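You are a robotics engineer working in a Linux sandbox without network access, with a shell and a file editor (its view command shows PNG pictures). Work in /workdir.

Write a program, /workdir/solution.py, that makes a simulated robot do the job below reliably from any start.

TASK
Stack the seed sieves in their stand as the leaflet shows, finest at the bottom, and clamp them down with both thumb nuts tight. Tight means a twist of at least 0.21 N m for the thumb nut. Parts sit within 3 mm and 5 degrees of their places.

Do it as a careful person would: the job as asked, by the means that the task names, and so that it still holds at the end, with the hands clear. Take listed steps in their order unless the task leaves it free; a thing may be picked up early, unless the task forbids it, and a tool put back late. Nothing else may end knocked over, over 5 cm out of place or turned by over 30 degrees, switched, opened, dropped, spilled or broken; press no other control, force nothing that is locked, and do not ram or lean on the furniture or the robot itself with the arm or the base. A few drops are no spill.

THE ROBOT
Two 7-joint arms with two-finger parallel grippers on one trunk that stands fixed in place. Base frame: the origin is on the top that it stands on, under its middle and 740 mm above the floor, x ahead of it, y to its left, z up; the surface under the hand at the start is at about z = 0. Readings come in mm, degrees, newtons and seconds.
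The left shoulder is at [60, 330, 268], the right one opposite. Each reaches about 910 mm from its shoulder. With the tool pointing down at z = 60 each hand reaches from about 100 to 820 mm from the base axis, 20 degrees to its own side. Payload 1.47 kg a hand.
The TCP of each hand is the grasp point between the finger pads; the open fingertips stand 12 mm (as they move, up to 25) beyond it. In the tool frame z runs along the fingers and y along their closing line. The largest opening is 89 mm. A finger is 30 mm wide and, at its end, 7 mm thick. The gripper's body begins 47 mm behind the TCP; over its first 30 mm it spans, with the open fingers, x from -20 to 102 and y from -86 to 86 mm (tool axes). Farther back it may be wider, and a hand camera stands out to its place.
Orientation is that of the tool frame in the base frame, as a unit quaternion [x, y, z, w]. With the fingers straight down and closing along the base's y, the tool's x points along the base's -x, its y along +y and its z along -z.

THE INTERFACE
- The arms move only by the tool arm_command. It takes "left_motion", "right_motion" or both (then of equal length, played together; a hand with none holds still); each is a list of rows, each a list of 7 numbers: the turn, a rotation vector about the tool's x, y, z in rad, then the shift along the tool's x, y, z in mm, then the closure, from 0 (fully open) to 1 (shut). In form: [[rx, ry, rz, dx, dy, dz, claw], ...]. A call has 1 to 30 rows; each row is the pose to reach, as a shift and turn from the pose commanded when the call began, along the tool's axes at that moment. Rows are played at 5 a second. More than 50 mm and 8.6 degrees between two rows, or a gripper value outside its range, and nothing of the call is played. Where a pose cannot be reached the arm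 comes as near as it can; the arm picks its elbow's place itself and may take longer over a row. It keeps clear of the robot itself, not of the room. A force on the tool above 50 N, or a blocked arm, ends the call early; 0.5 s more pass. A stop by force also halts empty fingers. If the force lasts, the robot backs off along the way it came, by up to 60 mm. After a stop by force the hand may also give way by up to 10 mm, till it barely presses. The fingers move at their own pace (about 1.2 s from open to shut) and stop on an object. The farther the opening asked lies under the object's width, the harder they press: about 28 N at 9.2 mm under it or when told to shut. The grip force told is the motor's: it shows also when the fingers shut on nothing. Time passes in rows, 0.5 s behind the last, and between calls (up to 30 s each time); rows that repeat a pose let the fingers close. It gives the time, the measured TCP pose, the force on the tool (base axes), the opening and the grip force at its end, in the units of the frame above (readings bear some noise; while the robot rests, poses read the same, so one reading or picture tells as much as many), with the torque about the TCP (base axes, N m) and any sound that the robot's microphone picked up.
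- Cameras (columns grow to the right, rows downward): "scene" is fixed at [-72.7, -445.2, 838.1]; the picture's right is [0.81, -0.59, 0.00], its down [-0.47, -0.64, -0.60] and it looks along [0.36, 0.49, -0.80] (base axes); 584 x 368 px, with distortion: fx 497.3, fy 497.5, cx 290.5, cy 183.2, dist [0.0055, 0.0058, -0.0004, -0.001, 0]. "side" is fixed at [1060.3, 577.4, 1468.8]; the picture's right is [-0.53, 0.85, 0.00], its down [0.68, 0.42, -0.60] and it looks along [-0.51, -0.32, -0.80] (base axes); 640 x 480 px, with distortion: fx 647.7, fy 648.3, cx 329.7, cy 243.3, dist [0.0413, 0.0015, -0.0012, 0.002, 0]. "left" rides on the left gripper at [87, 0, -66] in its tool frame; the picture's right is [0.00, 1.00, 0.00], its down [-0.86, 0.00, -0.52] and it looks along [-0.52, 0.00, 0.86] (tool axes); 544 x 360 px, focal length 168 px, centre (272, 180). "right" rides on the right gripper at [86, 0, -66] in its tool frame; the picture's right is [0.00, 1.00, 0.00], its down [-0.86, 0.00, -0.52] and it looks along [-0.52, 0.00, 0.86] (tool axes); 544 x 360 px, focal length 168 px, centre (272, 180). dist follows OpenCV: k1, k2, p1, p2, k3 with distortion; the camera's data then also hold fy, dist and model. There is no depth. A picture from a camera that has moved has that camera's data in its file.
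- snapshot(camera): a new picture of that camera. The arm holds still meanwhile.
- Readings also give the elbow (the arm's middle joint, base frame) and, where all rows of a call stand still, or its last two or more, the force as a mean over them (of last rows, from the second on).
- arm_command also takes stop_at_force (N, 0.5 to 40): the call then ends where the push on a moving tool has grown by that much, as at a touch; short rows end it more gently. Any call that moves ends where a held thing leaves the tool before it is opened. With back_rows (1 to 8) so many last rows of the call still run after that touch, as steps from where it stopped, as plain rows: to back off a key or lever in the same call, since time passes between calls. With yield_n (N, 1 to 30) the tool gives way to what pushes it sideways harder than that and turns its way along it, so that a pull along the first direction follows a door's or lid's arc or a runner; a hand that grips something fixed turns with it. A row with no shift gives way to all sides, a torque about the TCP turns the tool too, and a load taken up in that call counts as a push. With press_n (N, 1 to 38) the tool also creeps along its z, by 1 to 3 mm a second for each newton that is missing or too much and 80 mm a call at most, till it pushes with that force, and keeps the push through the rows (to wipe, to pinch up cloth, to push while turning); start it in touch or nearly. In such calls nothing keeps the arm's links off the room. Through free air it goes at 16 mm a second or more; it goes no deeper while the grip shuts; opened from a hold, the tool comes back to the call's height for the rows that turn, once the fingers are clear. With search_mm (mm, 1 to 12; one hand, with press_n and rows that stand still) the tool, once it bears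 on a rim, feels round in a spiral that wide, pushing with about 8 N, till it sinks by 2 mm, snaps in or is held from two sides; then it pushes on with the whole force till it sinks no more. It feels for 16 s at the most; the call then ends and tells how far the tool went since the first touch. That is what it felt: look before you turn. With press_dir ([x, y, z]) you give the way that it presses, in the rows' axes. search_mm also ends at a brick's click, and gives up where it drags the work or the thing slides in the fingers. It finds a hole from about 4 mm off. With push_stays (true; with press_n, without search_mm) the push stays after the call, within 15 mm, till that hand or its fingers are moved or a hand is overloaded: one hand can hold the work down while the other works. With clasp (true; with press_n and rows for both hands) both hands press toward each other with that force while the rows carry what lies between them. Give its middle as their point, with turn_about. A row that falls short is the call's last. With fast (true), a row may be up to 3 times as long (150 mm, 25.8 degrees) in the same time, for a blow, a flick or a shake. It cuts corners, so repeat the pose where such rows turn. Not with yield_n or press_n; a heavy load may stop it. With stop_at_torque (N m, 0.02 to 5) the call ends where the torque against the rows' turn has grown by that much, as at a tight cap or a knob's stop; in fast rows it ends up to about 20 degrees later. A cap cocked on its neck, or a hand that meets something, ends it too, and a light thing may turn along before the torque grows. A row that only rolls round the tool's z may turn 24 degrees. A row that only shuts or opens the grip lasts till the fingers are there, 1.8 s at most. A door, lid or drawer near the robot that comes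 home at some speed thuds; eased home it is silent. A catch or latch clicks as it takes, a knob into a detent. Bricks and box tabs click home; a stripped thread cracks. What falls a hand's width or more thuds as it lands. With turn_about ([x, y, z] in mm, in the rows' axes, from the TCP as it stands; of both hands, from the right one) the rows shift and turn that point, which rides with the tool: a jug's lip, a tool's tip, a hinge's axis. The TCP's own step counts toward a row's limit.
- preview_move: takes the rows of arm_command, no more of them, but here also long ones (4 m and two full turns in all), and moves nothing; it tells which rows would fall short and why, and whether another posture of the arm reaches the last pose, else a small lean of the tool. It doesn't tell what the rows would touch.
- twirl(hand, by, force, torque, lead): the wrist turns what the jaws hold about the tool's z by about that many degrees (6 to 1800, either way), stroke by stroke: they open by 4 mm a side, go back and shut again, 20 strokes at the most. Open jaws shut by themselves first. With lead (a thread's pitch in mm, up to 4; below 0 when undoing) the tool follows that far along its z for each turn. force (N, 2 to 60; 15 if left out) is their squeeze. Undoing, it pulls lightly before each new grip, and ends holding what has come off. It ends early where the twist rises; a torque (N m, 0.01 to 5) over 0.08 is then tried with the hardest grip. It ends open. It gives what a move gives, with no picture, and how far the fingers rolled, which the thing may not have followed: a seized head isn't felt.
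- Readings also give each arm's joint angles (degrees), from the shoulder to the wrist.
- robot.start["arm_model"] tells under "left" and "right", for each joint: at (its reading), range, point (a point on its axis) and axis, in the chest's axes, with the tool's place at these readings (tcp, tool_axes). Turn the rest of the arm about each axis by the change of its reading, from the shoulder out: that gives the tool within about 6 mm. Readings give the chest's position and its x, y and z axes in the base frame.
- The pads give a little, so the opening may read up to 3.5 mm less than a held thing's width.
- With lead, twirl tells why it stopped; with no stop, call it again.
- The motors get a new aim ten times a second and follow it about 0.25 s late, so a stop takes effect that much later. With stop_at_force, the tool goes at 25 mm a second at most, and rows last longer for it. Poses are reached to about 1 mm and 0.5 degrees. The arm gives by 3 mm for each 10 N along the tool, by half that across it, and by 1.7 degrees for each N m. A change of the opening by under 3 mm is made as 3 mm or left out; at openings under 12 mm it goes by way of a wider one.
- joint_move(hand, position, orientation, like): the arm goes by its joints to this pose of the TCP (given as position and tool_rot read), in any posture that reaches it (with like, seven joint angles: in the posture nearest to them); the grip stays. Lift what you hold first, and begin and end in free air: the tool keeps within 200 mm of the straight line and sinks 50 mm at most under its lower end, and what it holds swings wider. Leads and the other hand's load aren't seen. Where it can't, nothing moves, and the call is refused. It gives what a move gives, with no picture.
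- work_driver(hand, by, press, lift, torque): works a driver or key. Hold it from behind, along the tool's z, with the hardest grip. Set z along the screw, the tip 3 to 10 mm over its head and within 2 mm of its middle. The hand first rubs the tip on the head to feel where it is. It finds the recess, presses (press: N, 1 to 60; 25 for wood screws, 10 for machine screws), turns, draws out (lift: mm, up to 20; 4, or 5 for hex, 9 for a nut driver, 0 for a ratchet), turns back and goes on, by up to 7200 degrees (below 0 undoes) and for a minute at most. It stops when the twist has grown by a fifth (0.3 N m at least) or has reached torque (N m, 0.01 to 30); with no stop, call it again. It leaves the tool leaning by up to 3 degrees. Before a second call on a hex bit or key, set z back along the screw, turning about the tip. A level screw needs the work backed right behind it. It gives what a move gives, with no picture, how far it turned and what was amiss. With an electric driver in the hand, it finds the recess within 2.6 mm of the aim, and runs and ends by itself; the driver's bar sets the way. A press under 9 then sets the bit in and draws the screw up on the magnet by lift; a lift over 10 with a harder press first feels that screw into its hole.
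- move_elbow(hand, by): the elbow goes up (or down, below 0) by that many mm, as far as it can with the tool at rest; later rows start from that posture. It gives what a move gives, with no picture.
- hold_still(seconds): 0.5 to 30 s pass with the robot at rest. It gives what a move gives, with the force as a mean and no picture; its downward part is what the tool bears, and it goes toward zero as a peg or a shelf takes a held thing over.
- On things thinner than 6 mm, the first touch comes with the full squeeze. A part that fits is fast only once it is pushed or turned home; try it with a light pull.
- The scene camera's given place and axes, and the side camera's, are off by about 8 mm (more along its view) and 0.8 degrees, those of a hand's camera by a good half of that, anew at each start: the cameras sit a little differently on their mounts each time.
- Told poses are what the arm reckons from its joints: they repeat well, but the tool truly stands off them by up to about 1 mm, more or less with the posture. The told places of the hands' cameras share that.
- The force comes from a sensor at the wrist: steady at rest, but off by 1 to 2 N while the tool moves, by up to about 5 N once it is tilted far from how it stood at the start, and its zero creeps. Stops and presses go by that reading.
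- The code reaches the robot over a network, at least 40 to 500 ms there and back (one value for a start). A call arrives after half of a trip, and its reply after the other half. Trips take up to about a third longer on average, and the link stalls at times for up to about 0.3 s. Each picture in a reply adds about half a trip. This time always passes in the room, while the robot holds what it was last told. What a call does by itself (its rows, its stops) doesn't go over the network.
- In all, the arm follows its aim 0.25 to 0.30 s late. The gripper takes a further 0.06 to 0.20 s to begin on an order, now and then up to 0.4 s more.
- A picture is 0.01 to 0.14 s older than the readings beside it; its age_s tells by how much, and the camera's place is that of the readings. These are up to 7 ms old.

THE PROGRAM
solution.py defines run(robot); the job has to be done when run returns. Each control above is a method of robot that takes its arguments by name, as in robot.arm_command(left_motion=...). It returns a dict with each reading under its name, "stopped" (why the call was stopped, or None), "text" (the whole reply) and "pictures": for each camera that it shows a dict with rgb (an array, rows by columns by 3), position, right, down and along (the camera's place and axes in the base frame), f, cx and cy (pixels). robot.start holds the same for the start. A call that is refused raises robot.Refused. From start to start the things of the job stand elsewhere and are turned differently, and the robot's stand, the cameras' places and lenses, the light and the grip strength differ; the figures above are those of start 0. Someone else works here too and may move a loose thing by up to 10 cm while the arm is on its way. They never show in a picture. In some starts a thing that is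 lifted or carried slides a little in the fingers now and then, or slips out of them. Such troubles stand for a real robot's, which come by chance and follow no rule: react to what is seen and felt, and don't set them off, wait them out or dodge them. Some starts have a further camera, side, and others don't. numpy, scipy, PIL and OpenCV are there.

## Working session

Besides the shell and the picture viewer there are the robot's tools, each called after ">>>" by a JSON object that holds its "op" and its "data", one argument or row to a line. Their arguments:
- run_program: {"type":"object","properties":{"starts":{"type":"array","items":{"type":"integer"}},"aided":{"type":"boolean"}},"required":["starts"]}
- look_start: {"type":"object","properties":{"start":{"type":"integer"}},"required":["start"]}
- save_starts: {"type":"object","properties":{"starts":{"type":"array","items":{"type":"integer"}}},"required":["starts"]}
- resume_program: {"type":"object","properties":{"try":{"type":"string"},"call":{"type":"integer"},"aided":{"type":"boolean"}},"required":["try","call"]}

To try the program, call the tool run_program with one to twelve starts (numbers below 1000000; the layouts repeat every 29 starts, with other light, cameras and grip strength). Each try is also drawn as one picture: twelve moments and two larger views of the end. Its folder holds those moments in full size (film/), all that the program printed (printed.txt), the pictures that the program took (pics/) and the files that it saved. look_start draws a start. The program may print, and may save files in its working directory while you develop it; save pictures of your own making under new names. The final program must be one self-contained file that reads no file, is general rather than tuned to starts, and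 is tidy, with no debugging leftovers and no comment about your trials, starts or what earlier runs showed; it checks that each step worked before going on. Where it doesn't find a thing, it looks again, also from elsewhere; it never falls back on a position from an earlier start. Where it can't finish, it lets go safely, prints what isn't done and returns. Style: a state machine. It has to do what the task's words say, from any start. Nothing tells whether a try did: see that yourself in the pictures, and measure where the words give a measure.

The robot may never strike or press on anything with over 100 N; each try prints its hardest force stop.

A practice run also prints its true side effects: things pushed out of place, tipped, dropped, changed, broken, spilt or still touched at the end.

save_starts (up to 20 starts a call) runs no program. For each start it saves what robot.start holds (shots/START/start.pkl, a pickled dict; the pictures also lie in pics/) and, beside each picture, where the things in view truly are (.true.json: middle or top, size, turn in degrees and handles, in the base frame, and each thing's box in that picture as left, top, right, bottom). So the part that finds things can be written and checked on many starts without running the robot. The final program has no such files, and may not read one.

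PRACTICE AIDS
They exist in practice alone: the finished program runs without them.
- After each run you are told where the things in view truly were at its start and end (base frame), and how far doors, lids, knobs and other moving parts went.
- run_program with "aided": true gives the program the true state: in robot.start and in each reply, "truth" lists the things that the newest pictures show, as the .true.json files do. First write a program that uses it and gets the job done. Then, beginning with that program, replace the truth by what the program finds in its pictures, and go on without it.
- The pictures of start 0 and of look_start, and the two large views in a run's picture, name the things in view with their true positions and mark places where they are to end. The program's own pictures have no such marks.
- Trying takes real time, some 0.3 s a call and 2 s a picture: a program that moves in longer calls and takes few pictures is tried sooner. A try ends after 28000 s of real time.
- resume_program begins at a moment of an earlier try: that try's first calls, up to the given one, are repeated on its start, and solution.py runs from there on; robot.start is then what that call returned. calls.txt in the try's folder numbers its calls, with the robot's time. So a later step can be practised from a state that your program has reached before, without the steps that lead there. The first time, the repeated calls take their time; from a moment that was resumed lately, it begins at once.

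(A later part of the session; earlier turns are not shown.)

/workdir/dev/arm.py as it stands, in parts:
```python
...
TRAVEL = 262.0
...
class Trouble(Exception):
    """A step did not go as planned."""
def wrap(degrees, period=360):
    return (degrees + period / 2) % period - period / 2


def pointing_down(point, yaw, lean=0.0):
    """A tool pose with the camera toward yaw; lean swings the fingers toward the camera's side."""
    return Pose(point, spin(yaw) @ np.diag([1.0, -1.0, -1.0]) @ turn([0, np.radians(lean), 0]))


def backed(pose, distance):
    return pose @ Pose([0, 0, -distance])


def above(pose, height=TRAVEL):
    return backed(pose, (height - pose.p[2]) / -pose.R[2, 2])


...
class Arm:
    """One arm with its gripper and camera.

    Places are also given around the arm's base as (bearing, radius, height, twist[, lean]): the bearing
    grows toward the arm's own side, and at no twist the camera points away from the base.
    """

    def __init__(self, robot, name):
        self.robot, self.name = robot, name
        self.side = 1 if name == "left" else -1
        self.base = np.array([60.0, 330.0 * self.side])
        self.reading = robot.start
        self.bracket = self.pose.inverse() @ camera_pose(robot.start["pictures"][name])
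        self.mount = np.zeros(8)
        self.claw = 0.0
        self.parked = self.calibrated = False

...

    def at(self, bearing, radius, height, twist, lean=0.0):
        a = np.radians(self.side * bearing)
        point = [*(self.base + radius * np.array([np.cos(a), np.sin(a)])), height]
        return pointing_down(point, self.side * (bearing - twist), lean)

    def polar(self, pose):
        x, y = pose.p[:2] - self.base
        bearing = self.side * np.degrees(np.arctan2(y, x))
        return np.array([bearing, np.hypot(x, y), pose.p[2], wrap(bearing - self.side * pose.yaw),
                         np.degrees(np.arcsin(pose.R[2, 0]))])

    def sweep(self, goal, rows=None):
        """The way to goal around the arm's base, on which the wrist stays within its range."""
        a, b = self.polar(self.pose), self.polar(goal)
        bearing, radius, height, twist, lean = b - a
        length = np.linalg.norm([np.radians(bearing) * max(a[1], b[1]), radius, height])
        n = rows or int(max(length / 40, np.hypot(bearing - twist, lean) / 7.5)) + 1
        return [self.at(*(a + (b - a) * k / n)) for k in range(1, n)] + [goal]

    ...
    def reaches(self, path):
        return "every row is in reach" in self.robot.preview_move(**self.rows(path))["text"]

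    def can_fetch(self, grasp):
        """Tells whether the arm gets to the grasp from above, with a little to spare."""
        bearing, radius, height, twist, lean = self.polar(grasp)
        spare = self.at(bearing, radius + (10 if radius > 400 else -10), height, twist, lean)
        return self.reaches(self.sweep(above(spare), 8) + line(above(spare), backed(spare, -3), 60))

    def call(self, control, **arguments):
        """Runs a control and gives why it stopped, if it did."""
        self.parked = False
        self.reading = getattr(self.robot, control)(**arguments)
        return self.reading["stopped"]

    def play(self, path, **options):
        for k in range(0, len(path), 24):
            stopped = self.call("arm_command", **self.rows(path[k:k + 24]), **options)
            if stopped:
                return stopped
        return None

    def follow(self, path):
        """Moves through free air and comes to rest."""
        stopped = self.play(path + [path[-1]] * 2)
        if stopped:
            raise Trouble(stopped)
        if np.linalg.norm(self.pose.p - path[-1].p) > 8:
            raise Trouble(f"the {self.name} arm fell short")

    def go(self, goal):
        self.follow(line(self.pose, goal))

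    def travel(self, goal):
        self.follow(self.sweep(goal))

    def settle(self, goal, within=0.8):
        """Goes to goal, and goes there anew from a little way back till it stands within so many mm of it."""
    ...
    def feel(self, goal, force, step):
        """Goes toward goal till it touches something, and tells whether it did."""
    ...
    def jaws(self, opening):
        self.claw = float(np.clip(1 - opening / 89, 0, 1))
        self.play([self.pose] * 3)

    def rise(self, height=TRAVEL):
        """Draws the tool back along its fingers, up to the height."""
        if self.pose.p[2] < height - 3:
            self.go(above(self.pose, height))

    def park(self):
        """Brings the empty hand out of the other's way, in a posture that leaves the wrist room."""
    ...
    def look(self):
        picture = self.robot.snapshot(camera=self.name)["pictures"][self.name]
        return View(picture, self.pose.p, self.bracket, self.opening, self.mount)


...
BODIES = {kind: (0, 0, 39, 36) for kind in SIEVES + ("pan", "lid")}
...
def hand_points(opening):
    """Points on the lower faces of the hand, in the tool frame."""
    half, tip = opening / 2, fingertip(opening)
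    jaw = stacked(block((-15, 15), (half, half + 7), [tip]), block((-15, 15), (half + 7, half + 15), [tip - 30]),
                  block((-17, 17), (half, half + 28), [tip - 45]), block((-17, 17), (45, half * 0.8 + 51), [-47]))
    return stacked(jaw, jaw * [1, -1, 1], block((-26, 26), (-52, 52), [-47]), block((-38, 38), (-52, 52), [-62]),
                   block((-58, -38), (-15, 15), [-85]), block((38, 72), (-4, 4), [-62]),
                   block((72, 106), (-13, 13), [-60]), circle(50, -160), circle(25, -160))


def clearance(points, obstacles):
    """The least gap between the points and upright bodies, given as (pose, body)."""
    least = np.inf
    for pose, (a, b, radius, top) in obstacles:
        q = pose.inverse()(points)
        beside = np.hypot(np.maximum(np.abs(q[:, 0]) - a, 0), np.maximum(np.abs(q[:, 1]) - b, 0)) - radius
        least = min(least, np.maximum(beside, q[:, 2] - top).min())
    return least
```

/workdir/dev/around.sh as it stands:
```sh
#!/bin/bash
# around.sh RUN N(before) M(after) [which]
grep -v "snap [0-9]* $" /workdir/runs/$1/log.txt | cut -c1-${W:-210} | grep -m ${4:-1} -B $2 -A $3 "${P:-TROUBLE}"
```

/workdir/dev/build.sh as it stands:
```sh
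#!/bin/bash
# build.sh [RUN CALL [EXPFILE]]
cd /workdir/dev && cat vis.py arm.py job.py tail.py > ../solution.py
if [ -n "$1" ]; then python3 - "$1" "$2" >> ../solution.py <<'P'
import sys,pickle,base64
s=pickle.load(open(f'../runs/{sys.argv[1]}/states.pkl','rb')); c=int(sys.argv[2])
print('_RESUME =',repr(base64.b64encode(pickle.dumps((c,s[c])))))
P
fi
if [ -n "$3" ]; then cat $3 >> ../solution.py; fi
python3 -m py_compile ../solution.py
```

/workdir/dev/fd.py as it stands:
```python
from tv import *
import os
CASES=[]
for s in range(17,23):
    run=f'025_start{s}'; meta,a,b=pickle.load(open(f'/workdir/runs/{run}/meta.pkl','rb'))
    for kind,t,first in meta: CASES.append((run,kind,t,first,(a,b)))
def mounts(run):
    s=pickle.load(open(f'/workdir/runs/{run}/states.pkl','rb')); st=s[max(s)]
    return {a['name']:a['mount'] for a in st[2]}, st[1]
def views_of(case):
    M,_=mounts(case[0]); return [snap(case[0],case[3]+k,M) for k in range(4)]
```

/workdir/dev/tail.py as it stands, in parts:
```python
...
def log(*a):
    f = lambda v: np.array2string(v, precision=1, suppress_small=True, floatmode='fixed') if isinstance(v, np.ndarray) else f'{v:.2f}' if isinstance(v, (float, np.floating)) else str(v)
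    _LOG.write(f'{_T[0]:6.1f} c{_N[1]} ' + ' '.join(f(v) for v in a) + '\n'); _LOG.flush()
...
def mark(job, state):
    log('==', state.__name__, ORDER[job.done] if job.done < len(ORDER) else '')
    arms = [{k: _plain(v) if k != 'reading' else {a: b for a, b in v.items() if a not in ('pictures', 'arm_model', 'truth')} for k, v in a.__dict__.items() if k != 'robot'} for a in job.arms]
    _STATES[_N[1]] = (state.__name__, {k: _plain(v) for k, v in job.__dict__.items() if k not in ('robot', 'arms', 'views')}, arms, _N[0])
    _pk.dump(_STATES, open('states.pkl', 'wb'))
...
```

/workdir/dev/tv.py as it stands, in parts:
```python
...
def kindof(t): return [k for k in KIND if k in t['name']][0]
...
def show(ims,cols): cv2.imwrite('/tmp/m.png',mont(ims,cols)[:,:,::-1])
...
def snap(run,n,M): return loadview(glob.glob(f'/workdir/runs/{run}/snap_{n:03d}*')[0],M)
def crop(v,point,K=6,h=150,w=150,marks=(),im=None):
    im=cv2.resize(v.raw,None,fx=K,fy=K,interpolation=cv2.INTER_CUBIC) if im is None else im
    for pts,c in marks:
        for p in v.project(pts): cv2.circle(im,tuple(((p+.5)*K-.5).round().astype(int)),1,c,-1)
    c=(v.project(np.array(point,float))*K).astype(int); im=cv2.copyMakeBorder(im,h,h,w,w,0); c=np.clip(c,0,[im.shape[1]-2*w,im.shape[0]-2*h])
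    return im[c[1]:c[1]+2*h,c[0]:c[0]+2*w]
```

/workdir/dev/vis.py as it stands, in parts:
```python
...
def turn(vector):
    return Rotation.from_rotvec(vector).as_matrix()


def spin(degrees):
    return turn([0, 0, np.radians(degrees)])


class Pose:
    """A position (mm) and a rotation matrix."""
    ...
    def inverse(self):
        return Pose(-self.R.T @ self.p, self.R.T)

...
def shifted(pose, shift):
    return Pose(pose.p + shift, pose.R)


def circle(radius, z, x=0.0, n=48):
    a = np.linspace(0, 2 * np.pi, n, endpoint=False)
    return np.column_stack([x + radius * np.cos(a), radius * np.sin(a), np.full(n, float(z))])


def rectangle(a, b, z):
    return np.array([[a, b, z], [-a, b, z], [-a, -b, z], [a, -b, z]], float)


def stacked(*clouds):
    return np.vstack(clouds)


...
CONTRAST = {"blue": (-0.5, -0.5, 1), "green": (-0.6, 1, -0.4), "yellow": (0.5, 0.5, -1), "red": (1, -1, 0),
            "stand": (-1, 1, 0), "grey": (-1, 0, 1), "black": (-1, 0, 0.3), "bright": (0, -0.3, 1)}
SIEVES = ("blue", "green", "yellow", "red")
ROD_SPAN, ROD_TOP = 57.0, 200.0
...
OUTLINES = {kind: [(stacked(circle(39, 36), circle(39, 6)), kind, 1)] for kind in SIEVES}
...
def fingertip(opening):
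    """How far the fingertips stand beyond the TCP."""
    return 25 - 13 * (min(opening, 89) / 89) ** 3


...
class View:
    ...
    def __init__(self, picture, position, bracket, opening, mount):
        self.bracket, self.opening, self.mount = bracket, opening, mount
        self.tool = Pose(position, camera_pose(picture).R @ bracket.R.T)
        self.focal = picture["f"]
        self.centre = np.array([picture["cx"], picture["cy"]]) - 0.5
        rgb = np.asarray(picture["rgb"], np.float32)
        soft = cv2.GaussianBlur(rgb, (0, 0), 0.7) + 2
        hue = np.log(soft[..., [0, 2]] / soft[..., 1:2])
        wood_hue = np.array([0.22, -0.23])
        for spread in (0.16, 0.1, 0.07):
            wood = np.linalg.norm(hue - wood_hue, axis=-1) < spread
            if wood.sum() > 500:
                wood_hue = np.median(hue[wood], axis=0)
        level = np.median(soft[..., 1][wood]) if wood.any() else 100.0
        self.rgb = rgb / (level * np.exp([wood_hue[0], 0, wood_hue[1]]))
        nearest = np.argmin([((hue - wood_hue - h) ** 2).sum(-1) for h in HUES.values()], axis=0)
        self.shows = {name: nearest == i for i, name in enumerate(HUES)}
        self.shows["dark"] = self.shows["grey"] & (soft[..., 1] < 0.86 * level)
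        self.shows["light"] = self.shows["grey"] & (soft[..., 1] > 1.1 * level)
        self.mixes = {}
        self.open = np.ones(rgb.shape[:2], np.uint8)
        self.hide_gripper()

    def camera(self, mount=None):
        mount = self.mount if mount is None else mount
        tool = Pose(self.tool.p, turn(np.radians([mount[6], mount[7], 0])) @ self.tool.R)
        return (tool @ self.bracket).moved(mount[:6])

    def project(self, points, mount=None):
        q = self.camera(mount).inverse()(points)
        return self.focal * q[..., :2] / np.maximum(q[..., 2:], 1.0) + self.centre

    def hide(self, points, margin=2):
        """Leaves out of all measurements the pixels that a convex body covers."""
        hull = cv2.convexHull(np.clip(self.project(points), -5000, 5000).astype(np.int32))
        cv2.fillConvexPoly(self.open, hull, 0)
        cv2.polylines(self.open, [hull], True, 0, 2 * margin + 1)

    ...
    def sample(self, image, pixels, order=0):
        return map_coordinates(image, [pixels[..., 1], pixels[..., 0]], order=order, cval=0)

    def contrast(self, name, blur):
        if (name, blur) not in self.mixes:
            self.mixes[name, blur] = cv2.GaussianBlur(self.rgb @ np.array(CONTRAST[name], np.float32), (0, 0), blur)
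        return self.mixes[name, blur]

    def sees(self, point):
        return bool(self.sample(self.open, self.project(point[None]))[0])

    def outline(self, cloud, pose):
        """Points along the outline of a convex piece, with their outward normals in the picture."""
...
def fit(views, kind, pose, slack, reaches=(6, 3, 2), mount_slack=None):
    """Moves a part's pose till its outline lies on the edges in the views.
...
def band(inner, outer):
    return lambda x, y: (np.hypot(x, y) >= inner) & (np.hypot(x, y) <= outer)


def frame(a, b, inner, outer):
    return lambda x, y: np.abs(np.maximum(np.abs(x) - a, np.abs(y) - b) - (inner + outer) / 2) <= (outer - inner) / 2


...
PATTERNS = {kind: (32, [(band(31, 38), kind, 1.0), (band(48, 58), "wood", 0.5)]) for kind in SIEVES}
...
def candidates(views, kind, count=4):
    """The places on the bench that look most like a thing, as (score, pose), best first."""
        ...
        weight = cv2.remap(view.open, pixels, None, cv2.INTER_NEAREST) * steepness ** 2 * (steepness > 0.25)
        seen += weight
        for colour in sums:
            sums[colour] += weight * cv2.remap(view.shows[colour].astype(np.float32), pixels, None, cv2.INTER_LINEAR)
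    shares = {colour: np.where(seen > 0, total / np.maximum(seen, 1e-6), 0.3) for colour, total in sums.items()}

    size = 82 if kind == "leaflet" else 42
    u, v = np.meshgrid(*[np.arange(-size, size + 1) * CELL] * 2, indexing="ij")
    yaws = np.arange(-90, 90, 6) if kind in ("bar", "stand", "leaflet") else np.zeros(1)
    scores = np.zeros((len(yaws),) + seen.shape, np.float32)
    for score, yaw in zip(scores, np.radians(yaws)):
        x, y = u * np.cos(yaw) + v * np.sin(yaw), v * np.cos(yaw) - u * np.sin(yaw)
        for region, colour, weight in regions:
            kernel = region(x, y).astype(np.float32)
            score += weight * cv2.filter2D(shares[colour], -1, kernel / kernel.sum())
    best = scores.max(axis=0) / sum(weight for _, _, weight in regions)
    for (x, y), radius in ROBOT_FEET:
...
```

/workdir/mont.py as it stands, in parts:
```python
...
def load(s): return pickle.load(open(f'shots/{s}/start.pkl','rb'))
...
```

```bash
cd /workdir/dev; cat > fall.py <<'P'


# ---------------------------------------------------------------- parts that have fallen

# Height of the middle of each part's body over its foot.
MIDDLE = {kind: 21 for kind in SIEVES + ("pan",)}
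MIDDLE.update(lid=8, bar=7, nut=15)
# The outlines that a fallen part may show, each with the rolls (degrees) to try.
LYING = {kind: {kind: (0, 20, 45, 70, 90)} for kind in SIEVES}
LYING.update(pan={"pan": (0, 20, 40), "pan on its side": (70, 90)}, lid={"lid": (0, 20, 40, 55)},
             bar={"bar": (0, 35), "bar on its side": (90,)}, nut={"fallen nut": (0, 90, 180)})
OUTLINES.update({kind + " foot": [(circle(31.3, 2.5), kind, -1)] for kind in SIEVES})
OUTLINES.update({
    "pan foot": [(circle(34.5, 0), "bright", 1)],
    "lid foot": [(circle(34.5, 0), "bright", 1)],
    "nut foot": [(circle(3.7, 0, n=24), "bright", -1)],
    "pan on its side": [(stacked(circle(39, 36), circle(39, 6)), "grey", 1)],
    "bar on its side": [(np.array([[x, 16, z] for x in (-72, 72) for z in (0, 14)], float), "grey", 1)],
    "fallen nut": [(OUTLINES["nut"][0][0], "dark", 1)],
})
PATTERNS.update({"fallen " + kind: (30, [(band(0, 38), kind, 1.0)]) for kind in SIEVES})
PATTERNS.update({
    "fallen pan": (36, [(band(0, 30), "grey", 1.0), (band(48, 60), "ground", 1.0)]),
    "fallen lid": (22, [(band(0, 30), "grey", 1.0), (band(48, 60), "ground", 1.0)]),
    "fallen bar": (22, [(frame(62, 7, -7, 0), "grey", 1.0), (frame(72, 16, 10, 20), "ground", 1.0)]),
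    "fallen nut": (24, [(band(0, 11), "dark", 1.0), (band(26, 34), "ground", 1.0)]),
})


def about_middle(kind, point, R):
    return Pose(point, R) @ Pose([0, 0, -MIDDLE[kind]])


def fit_lying(views, kind, points):
    """Tries all ways in which a part may lie with its middle at one of the points, and fits the best."""
    centre = points.mean(axis=0)
    pitches, yaws = ((0, -12, 12), range(0, 360, 8)) if kind == "bar" else ((0,), range(0, 360, 30))
    tries = []
    for name, rolls in LYING[kind].items():
        cloud, contrast, _ = OUTLINES[name][0]
        for roll, pitch, yaw in product(rolls, pitches, yaws):
            if roll % 180 == 0 and yaw > (179 if kind == "bar" else 0):
                continue
            R = Rotation.from_euler("xyz", [roll, pitch, yaw], degrees=True).as_matrix()
            pose, score = about_middle(kind, centre, R), np.zeros(len(points))
            for view in views:
                rim, normals = (array[::3] for array in view.outline(cloud, pose))
                pixels, image = view.project(pose(rim) + (points - centre)[:, None]), view.contrast(contrast, 1.5)
                step = view.sample(image, pixels - 2 * normals) - view.sample(image, pixels + 2 * normals)
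                score += (np.tanh(step / 0.1) * view.sample(view.open, pixels)).mean(axis=1)
            tries.append((score.max(), name, about_middle(kind, points[score.argmax()], R)))
    tries.sort(key=lambda attempt: -attempt[0])
    slack = [8, 8, 8] + dict(bar=[8, 8, 8], nut=[2, 4, 0]).get(kind, [8, 8, 0])
    return max((fit(views, name, pose, slack, (6, 4, 3, 2, 2)) for _, name, pose in tries[:8]),
               key=lambda result: result[1])


def right_way_round(views, kind, pose):
    """The pose or its reverse, whichever has the foot at the end where the views show it."""
    def foot_shows(pose):
        facing = [view for view in views
                  if pose.inverse()(view.camera().p)[2] < -0.25 * np.linalg.norm(view.camera().p - pose.p)]
        return fit(facing, kind + " foot", pose, [1, 1, 1, 0, 0, 0], (2, 2))[1] if facing else 0.55

    reverse = about_middle(kind, pose([0, 0, MIDDLE[kind]]), pose.R @ turn([np.pi, 0, 0]))
    right_way_round.s = foot_shows(pose), foot_shows(reverse)  # DEBUG
    return max(pose, reverse, key=foot_shows)
P
python3 - <<'P'
s=open('/workdir/dev/vis.py').read()
s=s.replace('''"black": (-1, 0, 0.3), "bright": (0, -0.3, 1)}''','''"black": (-1, 0, 0.3), "dark": (0, -1, 0.5),
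            "bright": (0, -0.3, 1)}''')
s=s.replace('''        self.mixes = {}
''','''        self.shows["ground"] = self.shows["wood"] | self.shows["stand"]
        self.mixes = {}
''')
s=s.replace('''yaws = np.arange(-90, 90, 6) if kind in ("bar", "stand", "leaflet") else np.zeros(1)''','''yaws = np.arange(-90, 90, 6) if kind in ("bar", "fallen bar", "stand", "leaflet") else np.zeros(1)''')
open('/workdir/dev/vis.py','w').write(s)
P
cat > t2.py <<'P'
from fd import *
import vis
exec(open('fall.py').read())
rng=np.random.default_rng(0)
for i,c in enumerate(CASES):
    vs=views_of(c); kind=c[1]; t=c[2]; t0=time.time()
    if len(sys.argv)>1 and kind not in sys.argv[1:] or t['tilt']==0 and kind!='nut': continue
    pts=np.array(t['centre'])+rng.uniform(-1,1,3)*8+(3.5 if kind=='nut' else 5)*np.array(list(product(range(-4,5),repeat=3)))
    p,a=fit_lying(vs,kind,pts[pts[:,2]>3]); s=()
    if kind!='bar': p=right_way_round(vs,kind,p); s=np.array(right_way_round.s)
    tilt=np.degrees(np.arccos(p.R[2,2]))
    print(i,kind,t['tilt'],f'{tilt:.0f} a={a:.2f}',(p([0,0,dict(lid=17.5,bar=7,nut=11.5).get(kind,18)])-t['centre']).round(1),s)
P
python3 t2.py
cat > t4.py <<'P'
from fd import *
exec(open('fall.py').read())
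for s in range(17,23):
    run=f'025_start{s}'; M,st=mounts(run); a,b=pickle.load(open(f'/workdir/runs/{run}/meta.pkl','rb'))[1:]
    vs=[snap(run,n,M) for n in range(a,b)]
    T={}
    for v in vs:
        for t in v.truth: T[(t['name'],round(t['centre'][0]/8),round(t['centre'][1]/8))]=t
    T=list(T.values()); out=[]
    for t in T:
        k=kindof(t)
        if k in('stand','leaflet'): continue
        cs=candidates(vs,'fallen '+k,12)
        others=[np.array(o['centre'][:2]) for o in T if o is not t and kindof(o) not in('stand','leaflet')]
        cs=[(sc,p) for sc,p in cs if np.linalg.norm(p.p[:2]-t['centre'][:2])<25 or all(np.linalg.norm(p.p[:2]-o)>45 for o in others)]
        d=[np.linalg.norm(p.p[:2]-t['centre'][:2]) for sc,p in cs]; j=int(np.argmin(d))
        nxt=[sc for (sc,p),dd in zip(cs,d) if dd>70][0]
        out.append(f"{k}/{t['tilt']}:#{j} d{d[j]:.0f} {cs[j][0]:.2f}>{nxt:.2f}")
    print(s,' | '.join(out))
P
python3 t4.py
```

```text
0 pan 180 179 a=0.98 [0.4 0.7 0.2] [0.55 0.9 ]
1 blue 22 20 a=0.98 [ 0.1 -0.1  1.1] [0.55 0.25]
4 lid 142 148 a=0.65 [ 1. -0. -0.] [0.55 0.65]
6 nut 180 180 a=0.91 [ 0.4 -0.2 -1.1] [1.   0.55]
7 nut 180 179 a=0.93 [ 0.4 -0.3 -0.6] [1.   0.55]
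9 blue 21 20 a=0.89 [0.5 0.1 0.7] [0.55 0.23]
10 yellow 180 178 a=0.78 [ 0.5 -0.2  1.2] [0.55 0.82]
12 lid 15 13 a=0.98 [-0.2 -1.3 -0.8] [0.55 0.34]
13 bar 179 2 a=0.85 [ 0.1 -0.6 -0.4] ()
14 nut 0 91 a=0.29 [-0.1 -2.5  9.1] [0. 0.]
15 nut 90 89 a=0.77 [-0.3 -0.9 -0.3] [0.62 0.  ]
17 blue 20 19 a=1.00 [-0.3  1.   0.5] [0.55 0.44]
19 yellow 180 175 a=0.76 [0.4 0.7 1.7] [0.55 0.66]
22 nut 0 90 a=0.28 [-14.4   9.2  -9.5] [0.55 0.12]
23 nut 0 1 a=0.70 [-0.2  0.3 -2.3] [0.   0.55]
24 pan 180 180 a=0.97 [0.8 0.8 0.4] [0.55 0.9 ]
26 green 180 179 a=0.87 [0.5 0.4 0.8] [0.55 0.92]
27 yellow 180 177 a=0.82 [-0.5  0.4  1.8] [0.55 0.82]
30 nut 180 90 a=0.41 [ 6.3 -9.7 -2.1] [0.46 0.42]
31 nut 180 179 a=0.96 [-0.2 -0.2  1.7] [0.55 1.  ]
32 pan 21 20 a=0.94 [-0.5  0.3  0.3] [0.55 0.41]
36 red 180 179 a=0.93 [-0.   0.3  0.4] [0.55 0.74]
38 bar 36 35 a=0.96 [-0.1  0.4 -0.7] ()
39 nut 180 180 a=0.95 [-0.8  0.6  1.7] [0.55 1.  ]
46 bar 90 90 a=0.94 [ 0.5  0.4 -0.3] ()
47 nut 0 2 a=0.84 [-0.6 -1.3 -0.2] [0.55 0.  ]
17 pan/180:#0 d7 1.00>0.74 | blue/15:#0 d1 0.59>0.23 | green/0:#0 d3 0.39>0.23 | yellow/0:#0 d2 0.41>0.23 | red/0:#0 d0 0.60>0.23 | lid/142:#0 d5 0.91>0.75 | bar/0:#0 d3 0.97>0.79 | nut/180:#0 d1 0.91>0.62 | nut/180:#0 d2 0.92>0.62
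18 pan/0:#0 d7 0.97>0.75 | blue/15:#0 d3 0.61>0.22 | green/0:#0 d4 0.32>0.22 | yellow/180:#1 d24 0.19>0.22 | red/0:#0 d2 0.49>0.22 | lid/15:#0 d2 0.84>0.75 | bar/179:#0 d8 0.85>0.76 | nut/0:#0 d8 0.73>0.62 | nut/90:#0 d1 0.99>0.62
19 pan/0:#0 d3 0.98>0.74 | blue/20:#0 d1 0.54>0.18 | green/0:#0 d3 0.36>0.18 | yellow/180:#0 d23 0.21>0.18 | red/0:#0 d2 0.50>0.19 | lid/0:#0 d8 0.99>0.77 | bar/0:#0 d3 0.95>0.78 | nut/0:#0 d4 0.89>0.63 | nut/0:#0 d3 0.98>0.63
20 pan/180:#0 d4 0.98>0.73 | blue/0:#0 d0 0.55>0.22 | green/180:#2 d28 0.17>0.22 | yellow/180:#0 d26 0.24>0.22 | red/0:#0 d1 0.49>0.22 | lid/0:#0 d3 0.97>0.76 | bar/180:#0 d6 0.94>0.77 | nut/180:#0 d4 0.82>0.64 | nut/180:#0 d3 0.93>0.64
21 pan/21:#0 d3 0.98>0.71 | blue/0:#0 d2 0.55>0.24 | green/0:#0 d1 0.39>0.24 | yellow/0:#0 d2 0.49>0.24 | red/180:#0 d25 0.27>0.24 | lid/0:#0 d3 0.98>0.73 | bar/36:#0 d9 0.89>0.78 | nut/180:#0 d2 0.89>0.63 | nut/180:#0 d3 0.91>0.63
22 pan/0:#0 d4 1.00>0.73 | blue/0:#0 d3 0.53>0.26 | green/0:#0 d0 0.43>0.26 | yellow/0:#0 d4 0.41>0.26 | red/0:#0 d5 0.49>0.26 | lid/0:#0 d5 0.98>0.76 | bar/90:#0 d5 0.79>0.78 | nut/0:#0 d1 0.98>0.59 | nut/0:#0 d2 0.88>0.59
```

```bash
cd /workdir/dev; python3 - <<'P'
from fd import *
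exec(open('fall.py').read())
ims=[]
for i in (22,30,47):
    c=CASES[i]; vs=views_of(c); t=c[2]
    for v in vs:
        P=Pose([*t['centre'][:2],t['foot_top_z'][0]])
        ims.append(crop(v,t['centre'],5,100,100,[(P(v.outline(OUTLINES['nut'][0][0],P)[0]),(255,0,255))]))
    for v in vs:
        g=np.clip((v.contrast('dark',0.9)+0.7)*350,0,255).astype(np.uint8); g=cv2.resize(np.dstack([g]*3),None,fx=5,fy=5)
        ims.append(crop(v,t['centre'],5,100,100,im=g))
show(ims,8)
P
```

```text
(no output)
```

View /tmp/m.png

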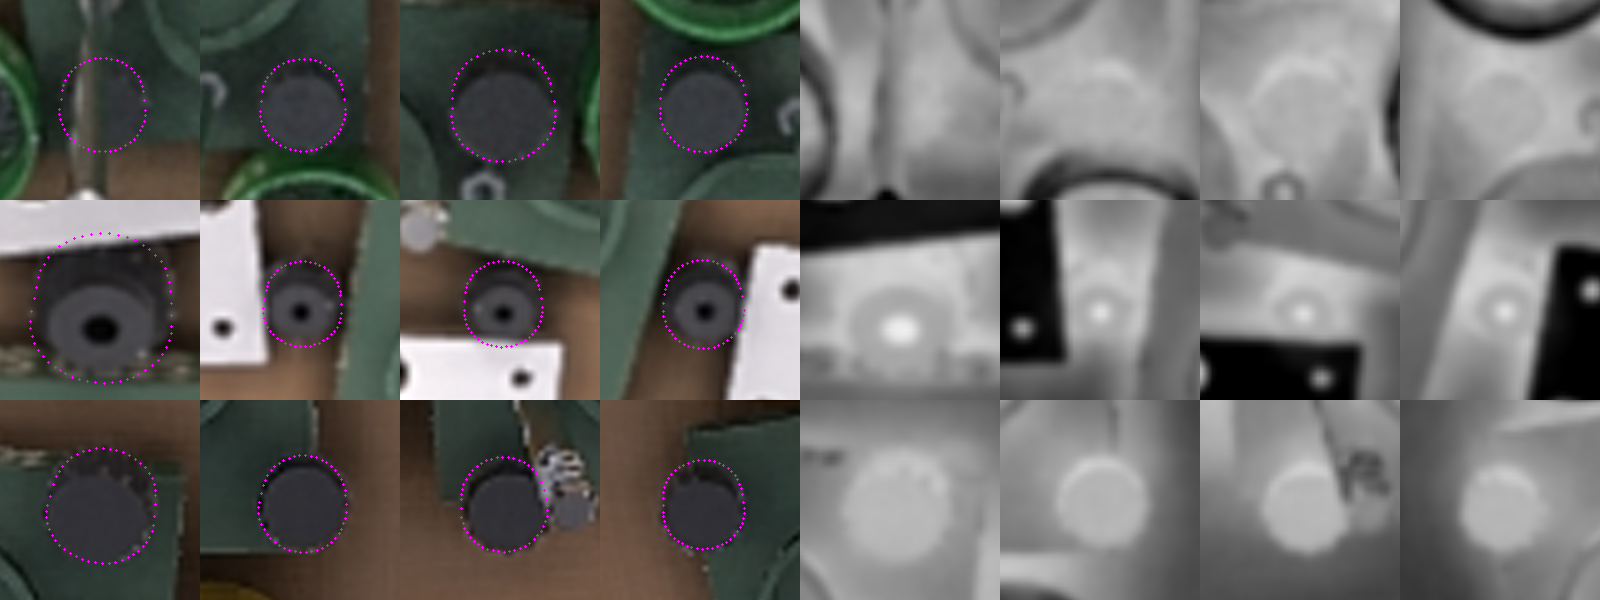

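```bash
cd /workdir/dev; python3 - <<'P'
s=open('/workdir/dev/vis.py').read()
s=s.replace('''"black": (-1, 0, 0.3), "dark": (0, -1, 0.5),
            "bright": (0, -0.3, 1)}''','''"black": (-1, 0, 0.3), "bright": (0, -0.3, 1)}''')
s=s.replace('''            self.mixes[name, blur] = cv2.GaussianBlur(self.rgb @ np.array(CONTRAST[name], np.float32), (0, 0), blur)
''','''            mix = self.rgb @ CONTRAST[name] if name in CONTRAST else 0.3 * self.shows[name]
            self.mixes[name, blur] = cv2.GaussianBlur(mix, (0, 0), blur)
''')
open('/workdir/dev/vis.py','w').write(s)
s=open('/workdir/dev/fall.py').read()
s=s.replace('''(30, [(band(0, 38), kind, 1.0)])''','''(30, [(band(0, 26), kind, 0.5), (band(26, 38), kind, 1.0), (band(50, 60), "ground", 0.4)])''')
open('/workdir/dev/fall.py','w').write(s)
P
python3 t2.py nut; python3 t4.py | cut -c1-150
```

```text
6 nut 180 178 a=0.62 [ 0.1 -0.3 -1.9] [1.   0.55]
7 nut 180 91 a=0.60 [ 0.2  0.6 -2.4] [0.17 0.17]
14 nut 0 0 a=0.54 [ 1.7 -1.3 -0.2] [0.55 0.07]
15 nut 90 93 a=0.48 [-1.  -0.5 -0.7] [0.25 0.  ]
22 nut 0 1 a=0.85 [-0.8  0.8 -1.3] [0.09 0.55]
23 nut 0 90 a=0.82 [0.1 1.3 3. ] [0.42 0.33]
30 nut 180 176 a=0.75 [-0.3 -0.1  1.6] [0.97 0.55]
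31 nut 180 178 a=0.56 [ 0.1 -0.1 -2.1] [1.   0.55]
39 nut 180 179 a=0.60 [-0.8  0.4 -1.7] [1.   0.55]
47 nut 0 1 a=0.96 [-0.4 -1.   0.1] [0.55 0.  ]
17 pan/180:#0 d7 1.00>0.74 | blue/15:#0 d1 0.69>0.29 | green/0:#0 d6 0.53>0.29 | yellow/0:#0 d2 0.53>0.29 | red/0:#0 d0 0.72>0.29 | lid/142:#0 d5 0.91
18 pan/0:#0 d7 0.97>0.75 | blue/15:#0 d3 0.69>0.28 | green/0:#0 d4 0.45>0.28 | yellow/180:#0 d11 0.31>0.28 | red/0:#0 d2 0.63>0.28 | lid/15:#0 d2 0.84
19 pan/0:#0 d3 0.98>0.74 | blue/20:#0 d1 0.67>0.25 | green/0:#0 d3 0.49>0.25 | yellow/180:#0 d12 0.37>0.25 | red/0:#0 d2 0.63>0.25 | lid/0:#0 d8 0.99>
20 pan/180:#0 d4 0.98>0.73 | blue/0:#0 d0 0.66>0.29 | green/180:#0 d18 0.31>0.29 | yellow/180:#0 d19 0.38>0.29 | red/0:#0 d1 0.65>0.29 | lid/0:#0 d3 0
21 pan/21:#0 d3 0.98>0.71 | blue/0:#0 d2 0.67>0.29 | green/0:#0 d3 0.50>0.29 | yellow/0:#0 d1 0.62>0.29 | red/180:#0 d4 0.44>0.29 | lid/0:#0 d3 0.98>0
22 pan/0:#0 d4 1.00>0.73 | blue/0:#0 d3 0.59>0.28 | green/0:#0 d0 0.59>0.28 | yellow/0:#0 d4 0.55>0.28 | red/0:#0 d2 0.60>0.28 | lid/0:#0 d5 0.98>0.76
```

```bash
cd /workdir; P="out of reach" W=330 dev/around.sh 025_start17 8 2 1; grep -h "^ *[0-9.]* c[0-9]*    !" runs/025_*/log.txt | cut -c15-150 | sed 's/[0-9.]\+/N/g' | sort | uniq -c | sort -rn | head; grep -n "fell\|twirl" runs/025_start17/calls.txt | head -3
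```

```text
 310.6 c180    snap 46 truth [390.0, 194.0, 18.0] y-152.0 t0 
 317.7 c184    snap 47 truth [390.0, 194.0, 18.0] y-152.0 t0 
 325.0 c188    snap 48 truth [390.0, 194.0, 18.0] y-152.0 t0 
 331.2 c192   grasp red right [-38.9 190.0  28.0  27.1   0.0]
 335.0 c194    snap 49 truth [207.0, -210.0, 18.0] y-106.0 t0 
 335.0 c194   seen [ 205.8 -209.8    0.0] 0.00 1.00
 337.1 c196    snap 50 truth [207.0, -210.0, 18.0] y-106.0 t0 
 337.1 c196   seen [ 206.8 -209.4    0.0] 0.00 0.95
 338.1 c197    ! arm_command right hand out of reach, approached as far as the arm can: row 1 (row 1: the arm would meet the robot's body; short by 10.0 mm and 0.0 degrees)
 344.7 c202   grasp lid left [-46.2 247.9  37.0  31.8   0.0]
 348.8 c204    snap 51 truth [232.0, 152.0, 18.0] y-8.0 t0 
     35  ! arm_command heard: thud
      5 ! arm_command heard: thud
      2  ! arm_command heard: thud | stopped in row N (right hand): the held thing left the tool; the commanded pose is now the measured one
      1  ! arm_command right hand out of reach, approached as far as the arm can: row N (row N: the arm would meet the robot's body; short by N
      1  ! arm_command heard: thud | stopped in row N (left hand): the held thing left the tool; the commanded pose is now the measured one
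```

```bash
cd /workdir/dev; mkdir -p old; cp job.py old/job2.py; cp arm.py old/arm2.py; python3 - <<'P'
def sub(f,*pairs):
    s=open(f).read()
    for a,b in pairs:
        assert s.count(a)==1,(f,s.count(a),a)
        s=s.replace(a,b)
    open(f,'w').write(s)
sub('fall.py',
('''(30, [(band(0, 26), kind, 0.5), (band(26, 38), kind, 1.0), (band(50, 60), "ground", 0.4)]) for kind in SIEVES})''',
 '''(30, [(band(0, 26), "thing", 0.5), (band(20, 38), kind, 1.0),
                                         (band(50, 60), "ground", 0.5)]) for kind in SIEVES})'''),
('''nut={"fallen nut": (0, 90, 180)})''','''nut={"nut": (0, 90, 180), "fallen nut": (0, 90, 180)})'''),
('''    tries = []
    for name, rolls in LYING[kind].items():
        cloud, contrast, _ = OUTLINES[name][0]
''','''    slack = [8, 8, 8] + dict(bar=[8, 8, 8], nut=[2, 4, 0]).get(kind, [8, 8, 0])
    fits = []
    for name, rolls in LYING[kind].items():
        cloud, contrast, _ = OUTLINES[name][0]
        tries = []
'''),
('''            tries.append((score.max(), name, about_middle(kind, points[score.argmax()], R)))
    tries.sort(key=lambda attempt: -attempt[0])
    slack = [8, 8, 8] + dict(bar=[8, 8, 8], nut=[2, 4, 0]).get(kind, [8, 8, 0])
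    return max((fit(views, name, pose, slack, (6, 4, 3, 2, 2)) for _, name, pose in tries[:8]),
               key=lambda result: result[1])
''','''            tries.append((score.max(), about_middle(kind, points[score.argmax()], R)))
        tries.sort(key=lambda attempt: -attempt[0])
        fits += [fit(views, name, pose, slack, (6, 4, 3, 2, 2)) for _, pose in tries[:8]]
    pose, agreed = max(fits, key=lambda result: result[1])
    return right_way_round(views, kind, pose), agreed
'''),
('''    """The pose or its reverse, whichever has the foot at the end where the views show it."""
''','''    """The pose or its reverse, whichever has the foot where the views show it. The bar has no wrong way up."""
'''),
('''    reverse = about_middle(kind, pose([0, 0, MIDDLE[kind]]), pose.R @ turn([np.pi, 0, 0]))
    right_way_round.s = foot_shows(pose), foot_shows(reverse)  # DEBUG
''','''    middle = pose([0, 0, MIDDLE[kind]])
    if kind == "bar":
        return about_middle(kind, middle, spin(pose.yaw) @ turn([0, -np.arcsin(pose.R[2, 0]), 0]))
    reverse = about_middle(kind, middle, pose.R @ turn([np.pi, 0, 0]))
    right_way_round.s = np.array([foot_shows(pose), foot_shows(reverse)]) * 100  # DEBUG
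'''))
sub('vis.py',('''        self.mixes = {}
''','''        self.shows["thing"] = ~self.shows["ground"]
        self.mixes = {}
'''))
sub('arm.py',
('''def pointing_down(point, yaw, lean=0.0):
    """A tool pose with the camera toward yaw; lean swings the fingers toward the camera's side."""
    return Pose(point, spin(yaw) @ np.diag([1.0, -1.0, -1.0]) @ turn([0, np.radians(lean), 0]))
''','''def pointing_down(point, yaw, lean=0.0, roll=0.0):
    """A tool pose with the camera toward yaw; lean swings the fingers toward the camera's side, roll across that."""
    tipped = Rotation.from_euler("YX", [lean, roll], degrees=True).as_matrix()
    return Pose(point, spin(yaw) @ np.diag([1.0, -1.0, -1.0]) @ tipped)
'''),
('''as (bearing, radius, height, twist[, lean]): the bearing''','''as (bearing, radius, height, twist, lean, roll): the bearing'''),
('''    def at(self, bearing, radius, height, twist, lean=0.0):''','''    def at(self, bearing, radius, height, twist, lean=0.0, roll=0.0):'''),
('''self.side * (bearing - twist), lean)''','''self.side * (bearing - twist), lean, roll)'''),
('''                         np.degrees(np.arcsin(pose.R[2, 0]))])''','''                         np.degrees(np.arcsin(pose.R[2, 0])), np.degrees(np.arctan2(-pose.R[2, 1], -pose.R[2, 2]))])'''),
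('''        bearing, radius, height, twist, lean = b - a
''','''        bearing, radius, height, twist, lean, roll = b - a
'''),
('''np.hypot(bearing - twist, lean) / 7.5)) + 1''','''np.hypot(abs(bearing - twist) + abs(roll), lean) / 7.5)) + 1'''),
('''        bearing, radius, height, twist, lean = self.polar(grasp)
        spare = self.at(bearing, radius + (10 if radius > 400 else -10), height, twist, lean)
''','''        bearing, radius, *rest = self.polar(grasp)
        spare = self.at(bearing, radius + (10 if radius > 400 else -10), *rest)
'''),
('''        if self.pose.p[2] < height - 3:
            self.go(above(self.pose, height))
''','''        if self.pose.tilt > 45:
            self.straighten()
        if self.pose.p[2] < height - 3:
            self.go(above(self.pose, height))

    def straighten(self):
        """Lifts the tool straight up and lets it point down again."""
        bearing, radius, _, twist = self.polar(self.pose)[:4]
        self.travel(self.at(bearing, radius, TRAVEL, twist))
'''),
('''circle(50, -160), circle(25, -160))''','''circle(25, -160),
                   *[circle(50, z, n=24) for z in (-160, -220, -280, -340)])'''),
('''def clearance(points, obstacles):
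    """The least gap between the points and upright bodies, given as (pose, body)."""
    least = np.inf
''','''def gaps(points, obstacles):
    """How far each point is from the nearest of some upright bodies, given as (pose, body)."""
    least = np.full(len(points), np.inf)
'''),
('''        least = min(least, np.maximum(beside, q[:, 2] - top).min())
    return least
''','''        least = np.minimum(least, np.maximum(beside, q[:, 2] - top))
    return least


def clearance(points, obstacles):
    """The least gap to the obstacles, or nothing if a point lies in the bench."""
    return gaps(points, obstacles).min() if points[:, 2].min() > 1 else 0.0
'''))
P
cat > job.py <<'P'


# ---------------------------------------------------------------- the job

ORDER = ("pan", "blue", "green", "yellow", "red", "lid", "bar", "nut", "nut")
# Height of each part's foot in the finished stack, and of the nut's once it has slipped over the rod's end.
SEAT = dict(pan=16, blue=46, green=76, yellow=106, red=136, lid=166, bar=176, nut=190)
NUT_ENTRY = 197.2
PITCH = 1.25
HOVER = 232.0
TIGHT, LEAST_TWIST = 0.33, 0.27
# Width between the pads, opening on the way there, TCP over the part's foot, pads' middle over it.
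GRIPS = {kind: (78, 89, 28, 24) for kind in SIEVES + ("pan",)}
GRIPS.update(lid=(18, 44, 37, 24), bar=(32, 54, 27, 9), nut=(31, 54, 30, 14))
LID_BY_RIM = (78, 89, 12, 8)
# How far the hand can lean just over the bench, with its camera low and with its camera high.
LEANS = (-30, 60)
LEAST_SCORE = dict(pan=0.8, lid=0.72, bar=0.8, nut=0.82, stand=0.7, leaflet=0.75)
STATIONS = [[(0, 340, 350, 140), (-40, 220, 350, 130)],
            [(-45, 400, 350, 60), (-15, 480, 380, 0), (35, 400, 350, 0)],
            [(70, 260, 330, 130), (-80, 260, 350, -130), (-50, 560, 380, 0)]]
ALL_ROUND = (130, 45, -40, -125)
MOST_STEPS, MOST_SEARCHES = 300, 3


def apart(a, b):
    return float(np.linalg.norm(a.p[:2] - b.p[:2]))


def on_bench(kind):
    """The slack of a thing that stands on the bench."""
    return [20, 20, 0, 0, 0, 10 if kind in ("bar", "stand", "leaflet") else 0]


def levelled(pose):
    return Pose([*pose.p[:2], 0], spin(pose.yaw))


def alike(a, b):
    return apart(a, b) < 8 and a.R[:, 2] @ b.R[:, 2] > 0.99 and abs(wrap(a.yaw - b.yaw)) < 40


class Part:
    """A loose part. It is sure if it is known which way up it lies."""

    def __init__(self, kind, pose, sure=False):
        self.kind, self.sure = kind, sure
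        self.standing = pose.R[2, 2] > 0.995 and abs(pose.p[2]) < 5
        self.pose = levelled(pose) if self.standing else pose
        by_rim = kind == "lid" and pose.R[2, 2] < 0.7
        self.width, self.opening, self.height, self.middle = LID_BY_RIM if by_rim else GRIPS[kind]

    def grasp(self, yaw, lean, along=0):
        """The tool pose near yaw and lean that closes square to the part's axis, if there is one."""
        tool = pointing_down(self.pose([along, 0, self.middle]), yaw, lean)
        axis = self.pose.R[:, 0 if self.kind == "bar" else 2]
        askew = tool.R[:, 1] @ axis
        if abs(askew) > max(0.055, 0.4 * abs(axis[2])):
            return None
        squared = turn(np.cross(axis, tool.R[:, 1]) * askew / (1 - askew ** 2 / 1.5))
        pose = backed(Pose(tool.p, squared @ tool.R), self.height - self.middle)
        tip = fingertip(self.width)
        if self.pose.R[2, 2] > 0.7:
            ground, least = self.pose, min(self.height - tip, 12)
        else:
            sunk = self.width / 2 * np.hypot(*axis[:2]) + 10 * abs(axis[2])
            ground, least = Pose([0, 0, max(0, tool.p[2] - sunk)]), 2
        lowest = ground.inverse()(pose([[-15, 0, tip], [15, 0, tip]]))[:, 2].min()
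        return shifted(pose, ground.R[:, 2] * max(0, least - lowest))


class Job:
    """The state machine: each state is a method that gives the next state."""

    def __init__(self, robot):
        self.robot = robot
        self.arms = [Arm(robot, "left"), Arm(robot, "right")]
        self.arm = self.arms[0]
        self.stand = self.leaflet = None
        self.loose, self.tried, self.spots = [], [], []
        self.done = self.searches = 0
        self.rods = [1, -1]
        self.part = self.grasp = self.grip = None
        self.tight = False

    def run(self, state=None):
        state = state or self.start
        for _ in range(MOST_STEPS):
            mark(self, state)  # DEBUG
            try:
                state = state()
            except (Trouble, self.robot.Refused) as trouble:
                print(f"{state.__name__} ({self.kind}): {trouble}")
                log("  TROUBLE", trouble)  # DEBUG
                state = self.recover
            if not state:
                return
        self.give_up()

    # ------------------------------------------------------------ what is known of the bench

    @property
    def kind(self):
        return ORDER[min(self.done, len(ORDER) - 1)]

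    def place(self, height):
        """Where the part that is next belongs, with its foot at the height."""
        return self.stand @ Pose([self.rods[0] * ROD_SPAN if self.kind == "nut" else 0, 0, height])

    def in_place(self, pose):
        off = self.place(SEAT[self.kind]).inverse() @ pose
        square = self.kind != "bar" or abs(wrap(off.yaw, 180)) < 3
        return np.hypot(*off.p[:2]) < 2.2 and off.p[2] < 3 and off.R[2, 2] > 0 and off.tilt < 3.5 and square

    def next_part(self):
        self.done += 1
        self.spots, self.searches = [], 0

    def stack_top(self):
        return min(SEAT[self.kind] + 6, SEAT["bar"]) if self.done else SEAT["pan"]

    def obstacles(self, but=None):
        things = [(part.pose, BODIES[part.kind]) for part in self.loose if part is not but]
        things += [(self.stand @ Pose([side * ROD_SPAN, 0, 0]), (0, 0, 5, ROD_TOP)) for side in (1, -1)]
        things += [(self.stand, (85, 60, 0, 16)), (self.stand, (0, 0, 40, self.stack_top()))]
        if self.kind == "nut":
            things += [(self.stand, (72, 16, 0, SEAT["nut"])), (self.stand, (0, 0, 14, SEAT["lid"] + 36))]
        if self.done > ORDER.index("nut"):
            things.append((self.stand @ Pose([self.rods[1] * ROD_SPAN, 0, 0]), (0, 0, 19, SEAT["nut"] + 26)))
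        if self.leaflet:
            for k in range(10):
                depth = (193 - 16.5 * k) / 2
                things.append((self.leaflet @ Pose([193 - depth, 0, 0]), (depth, 210, 0, 26.5 * (k + 1))))
        return things

    def find(self, views, kind, avoid=()):
        """The best place in the views that shows such a thing, away from the poses to avoid."""
        for score, pose in candidates(views, kind):
            if score < LEAST_SCORE.get(kind, 0.58):
                break
            if all(apart(pose, other) > 30 for other in avoid):
                nearest = sorted(views, key=lambda view: apart(view.camera(), pose) / view.camera().p[2])
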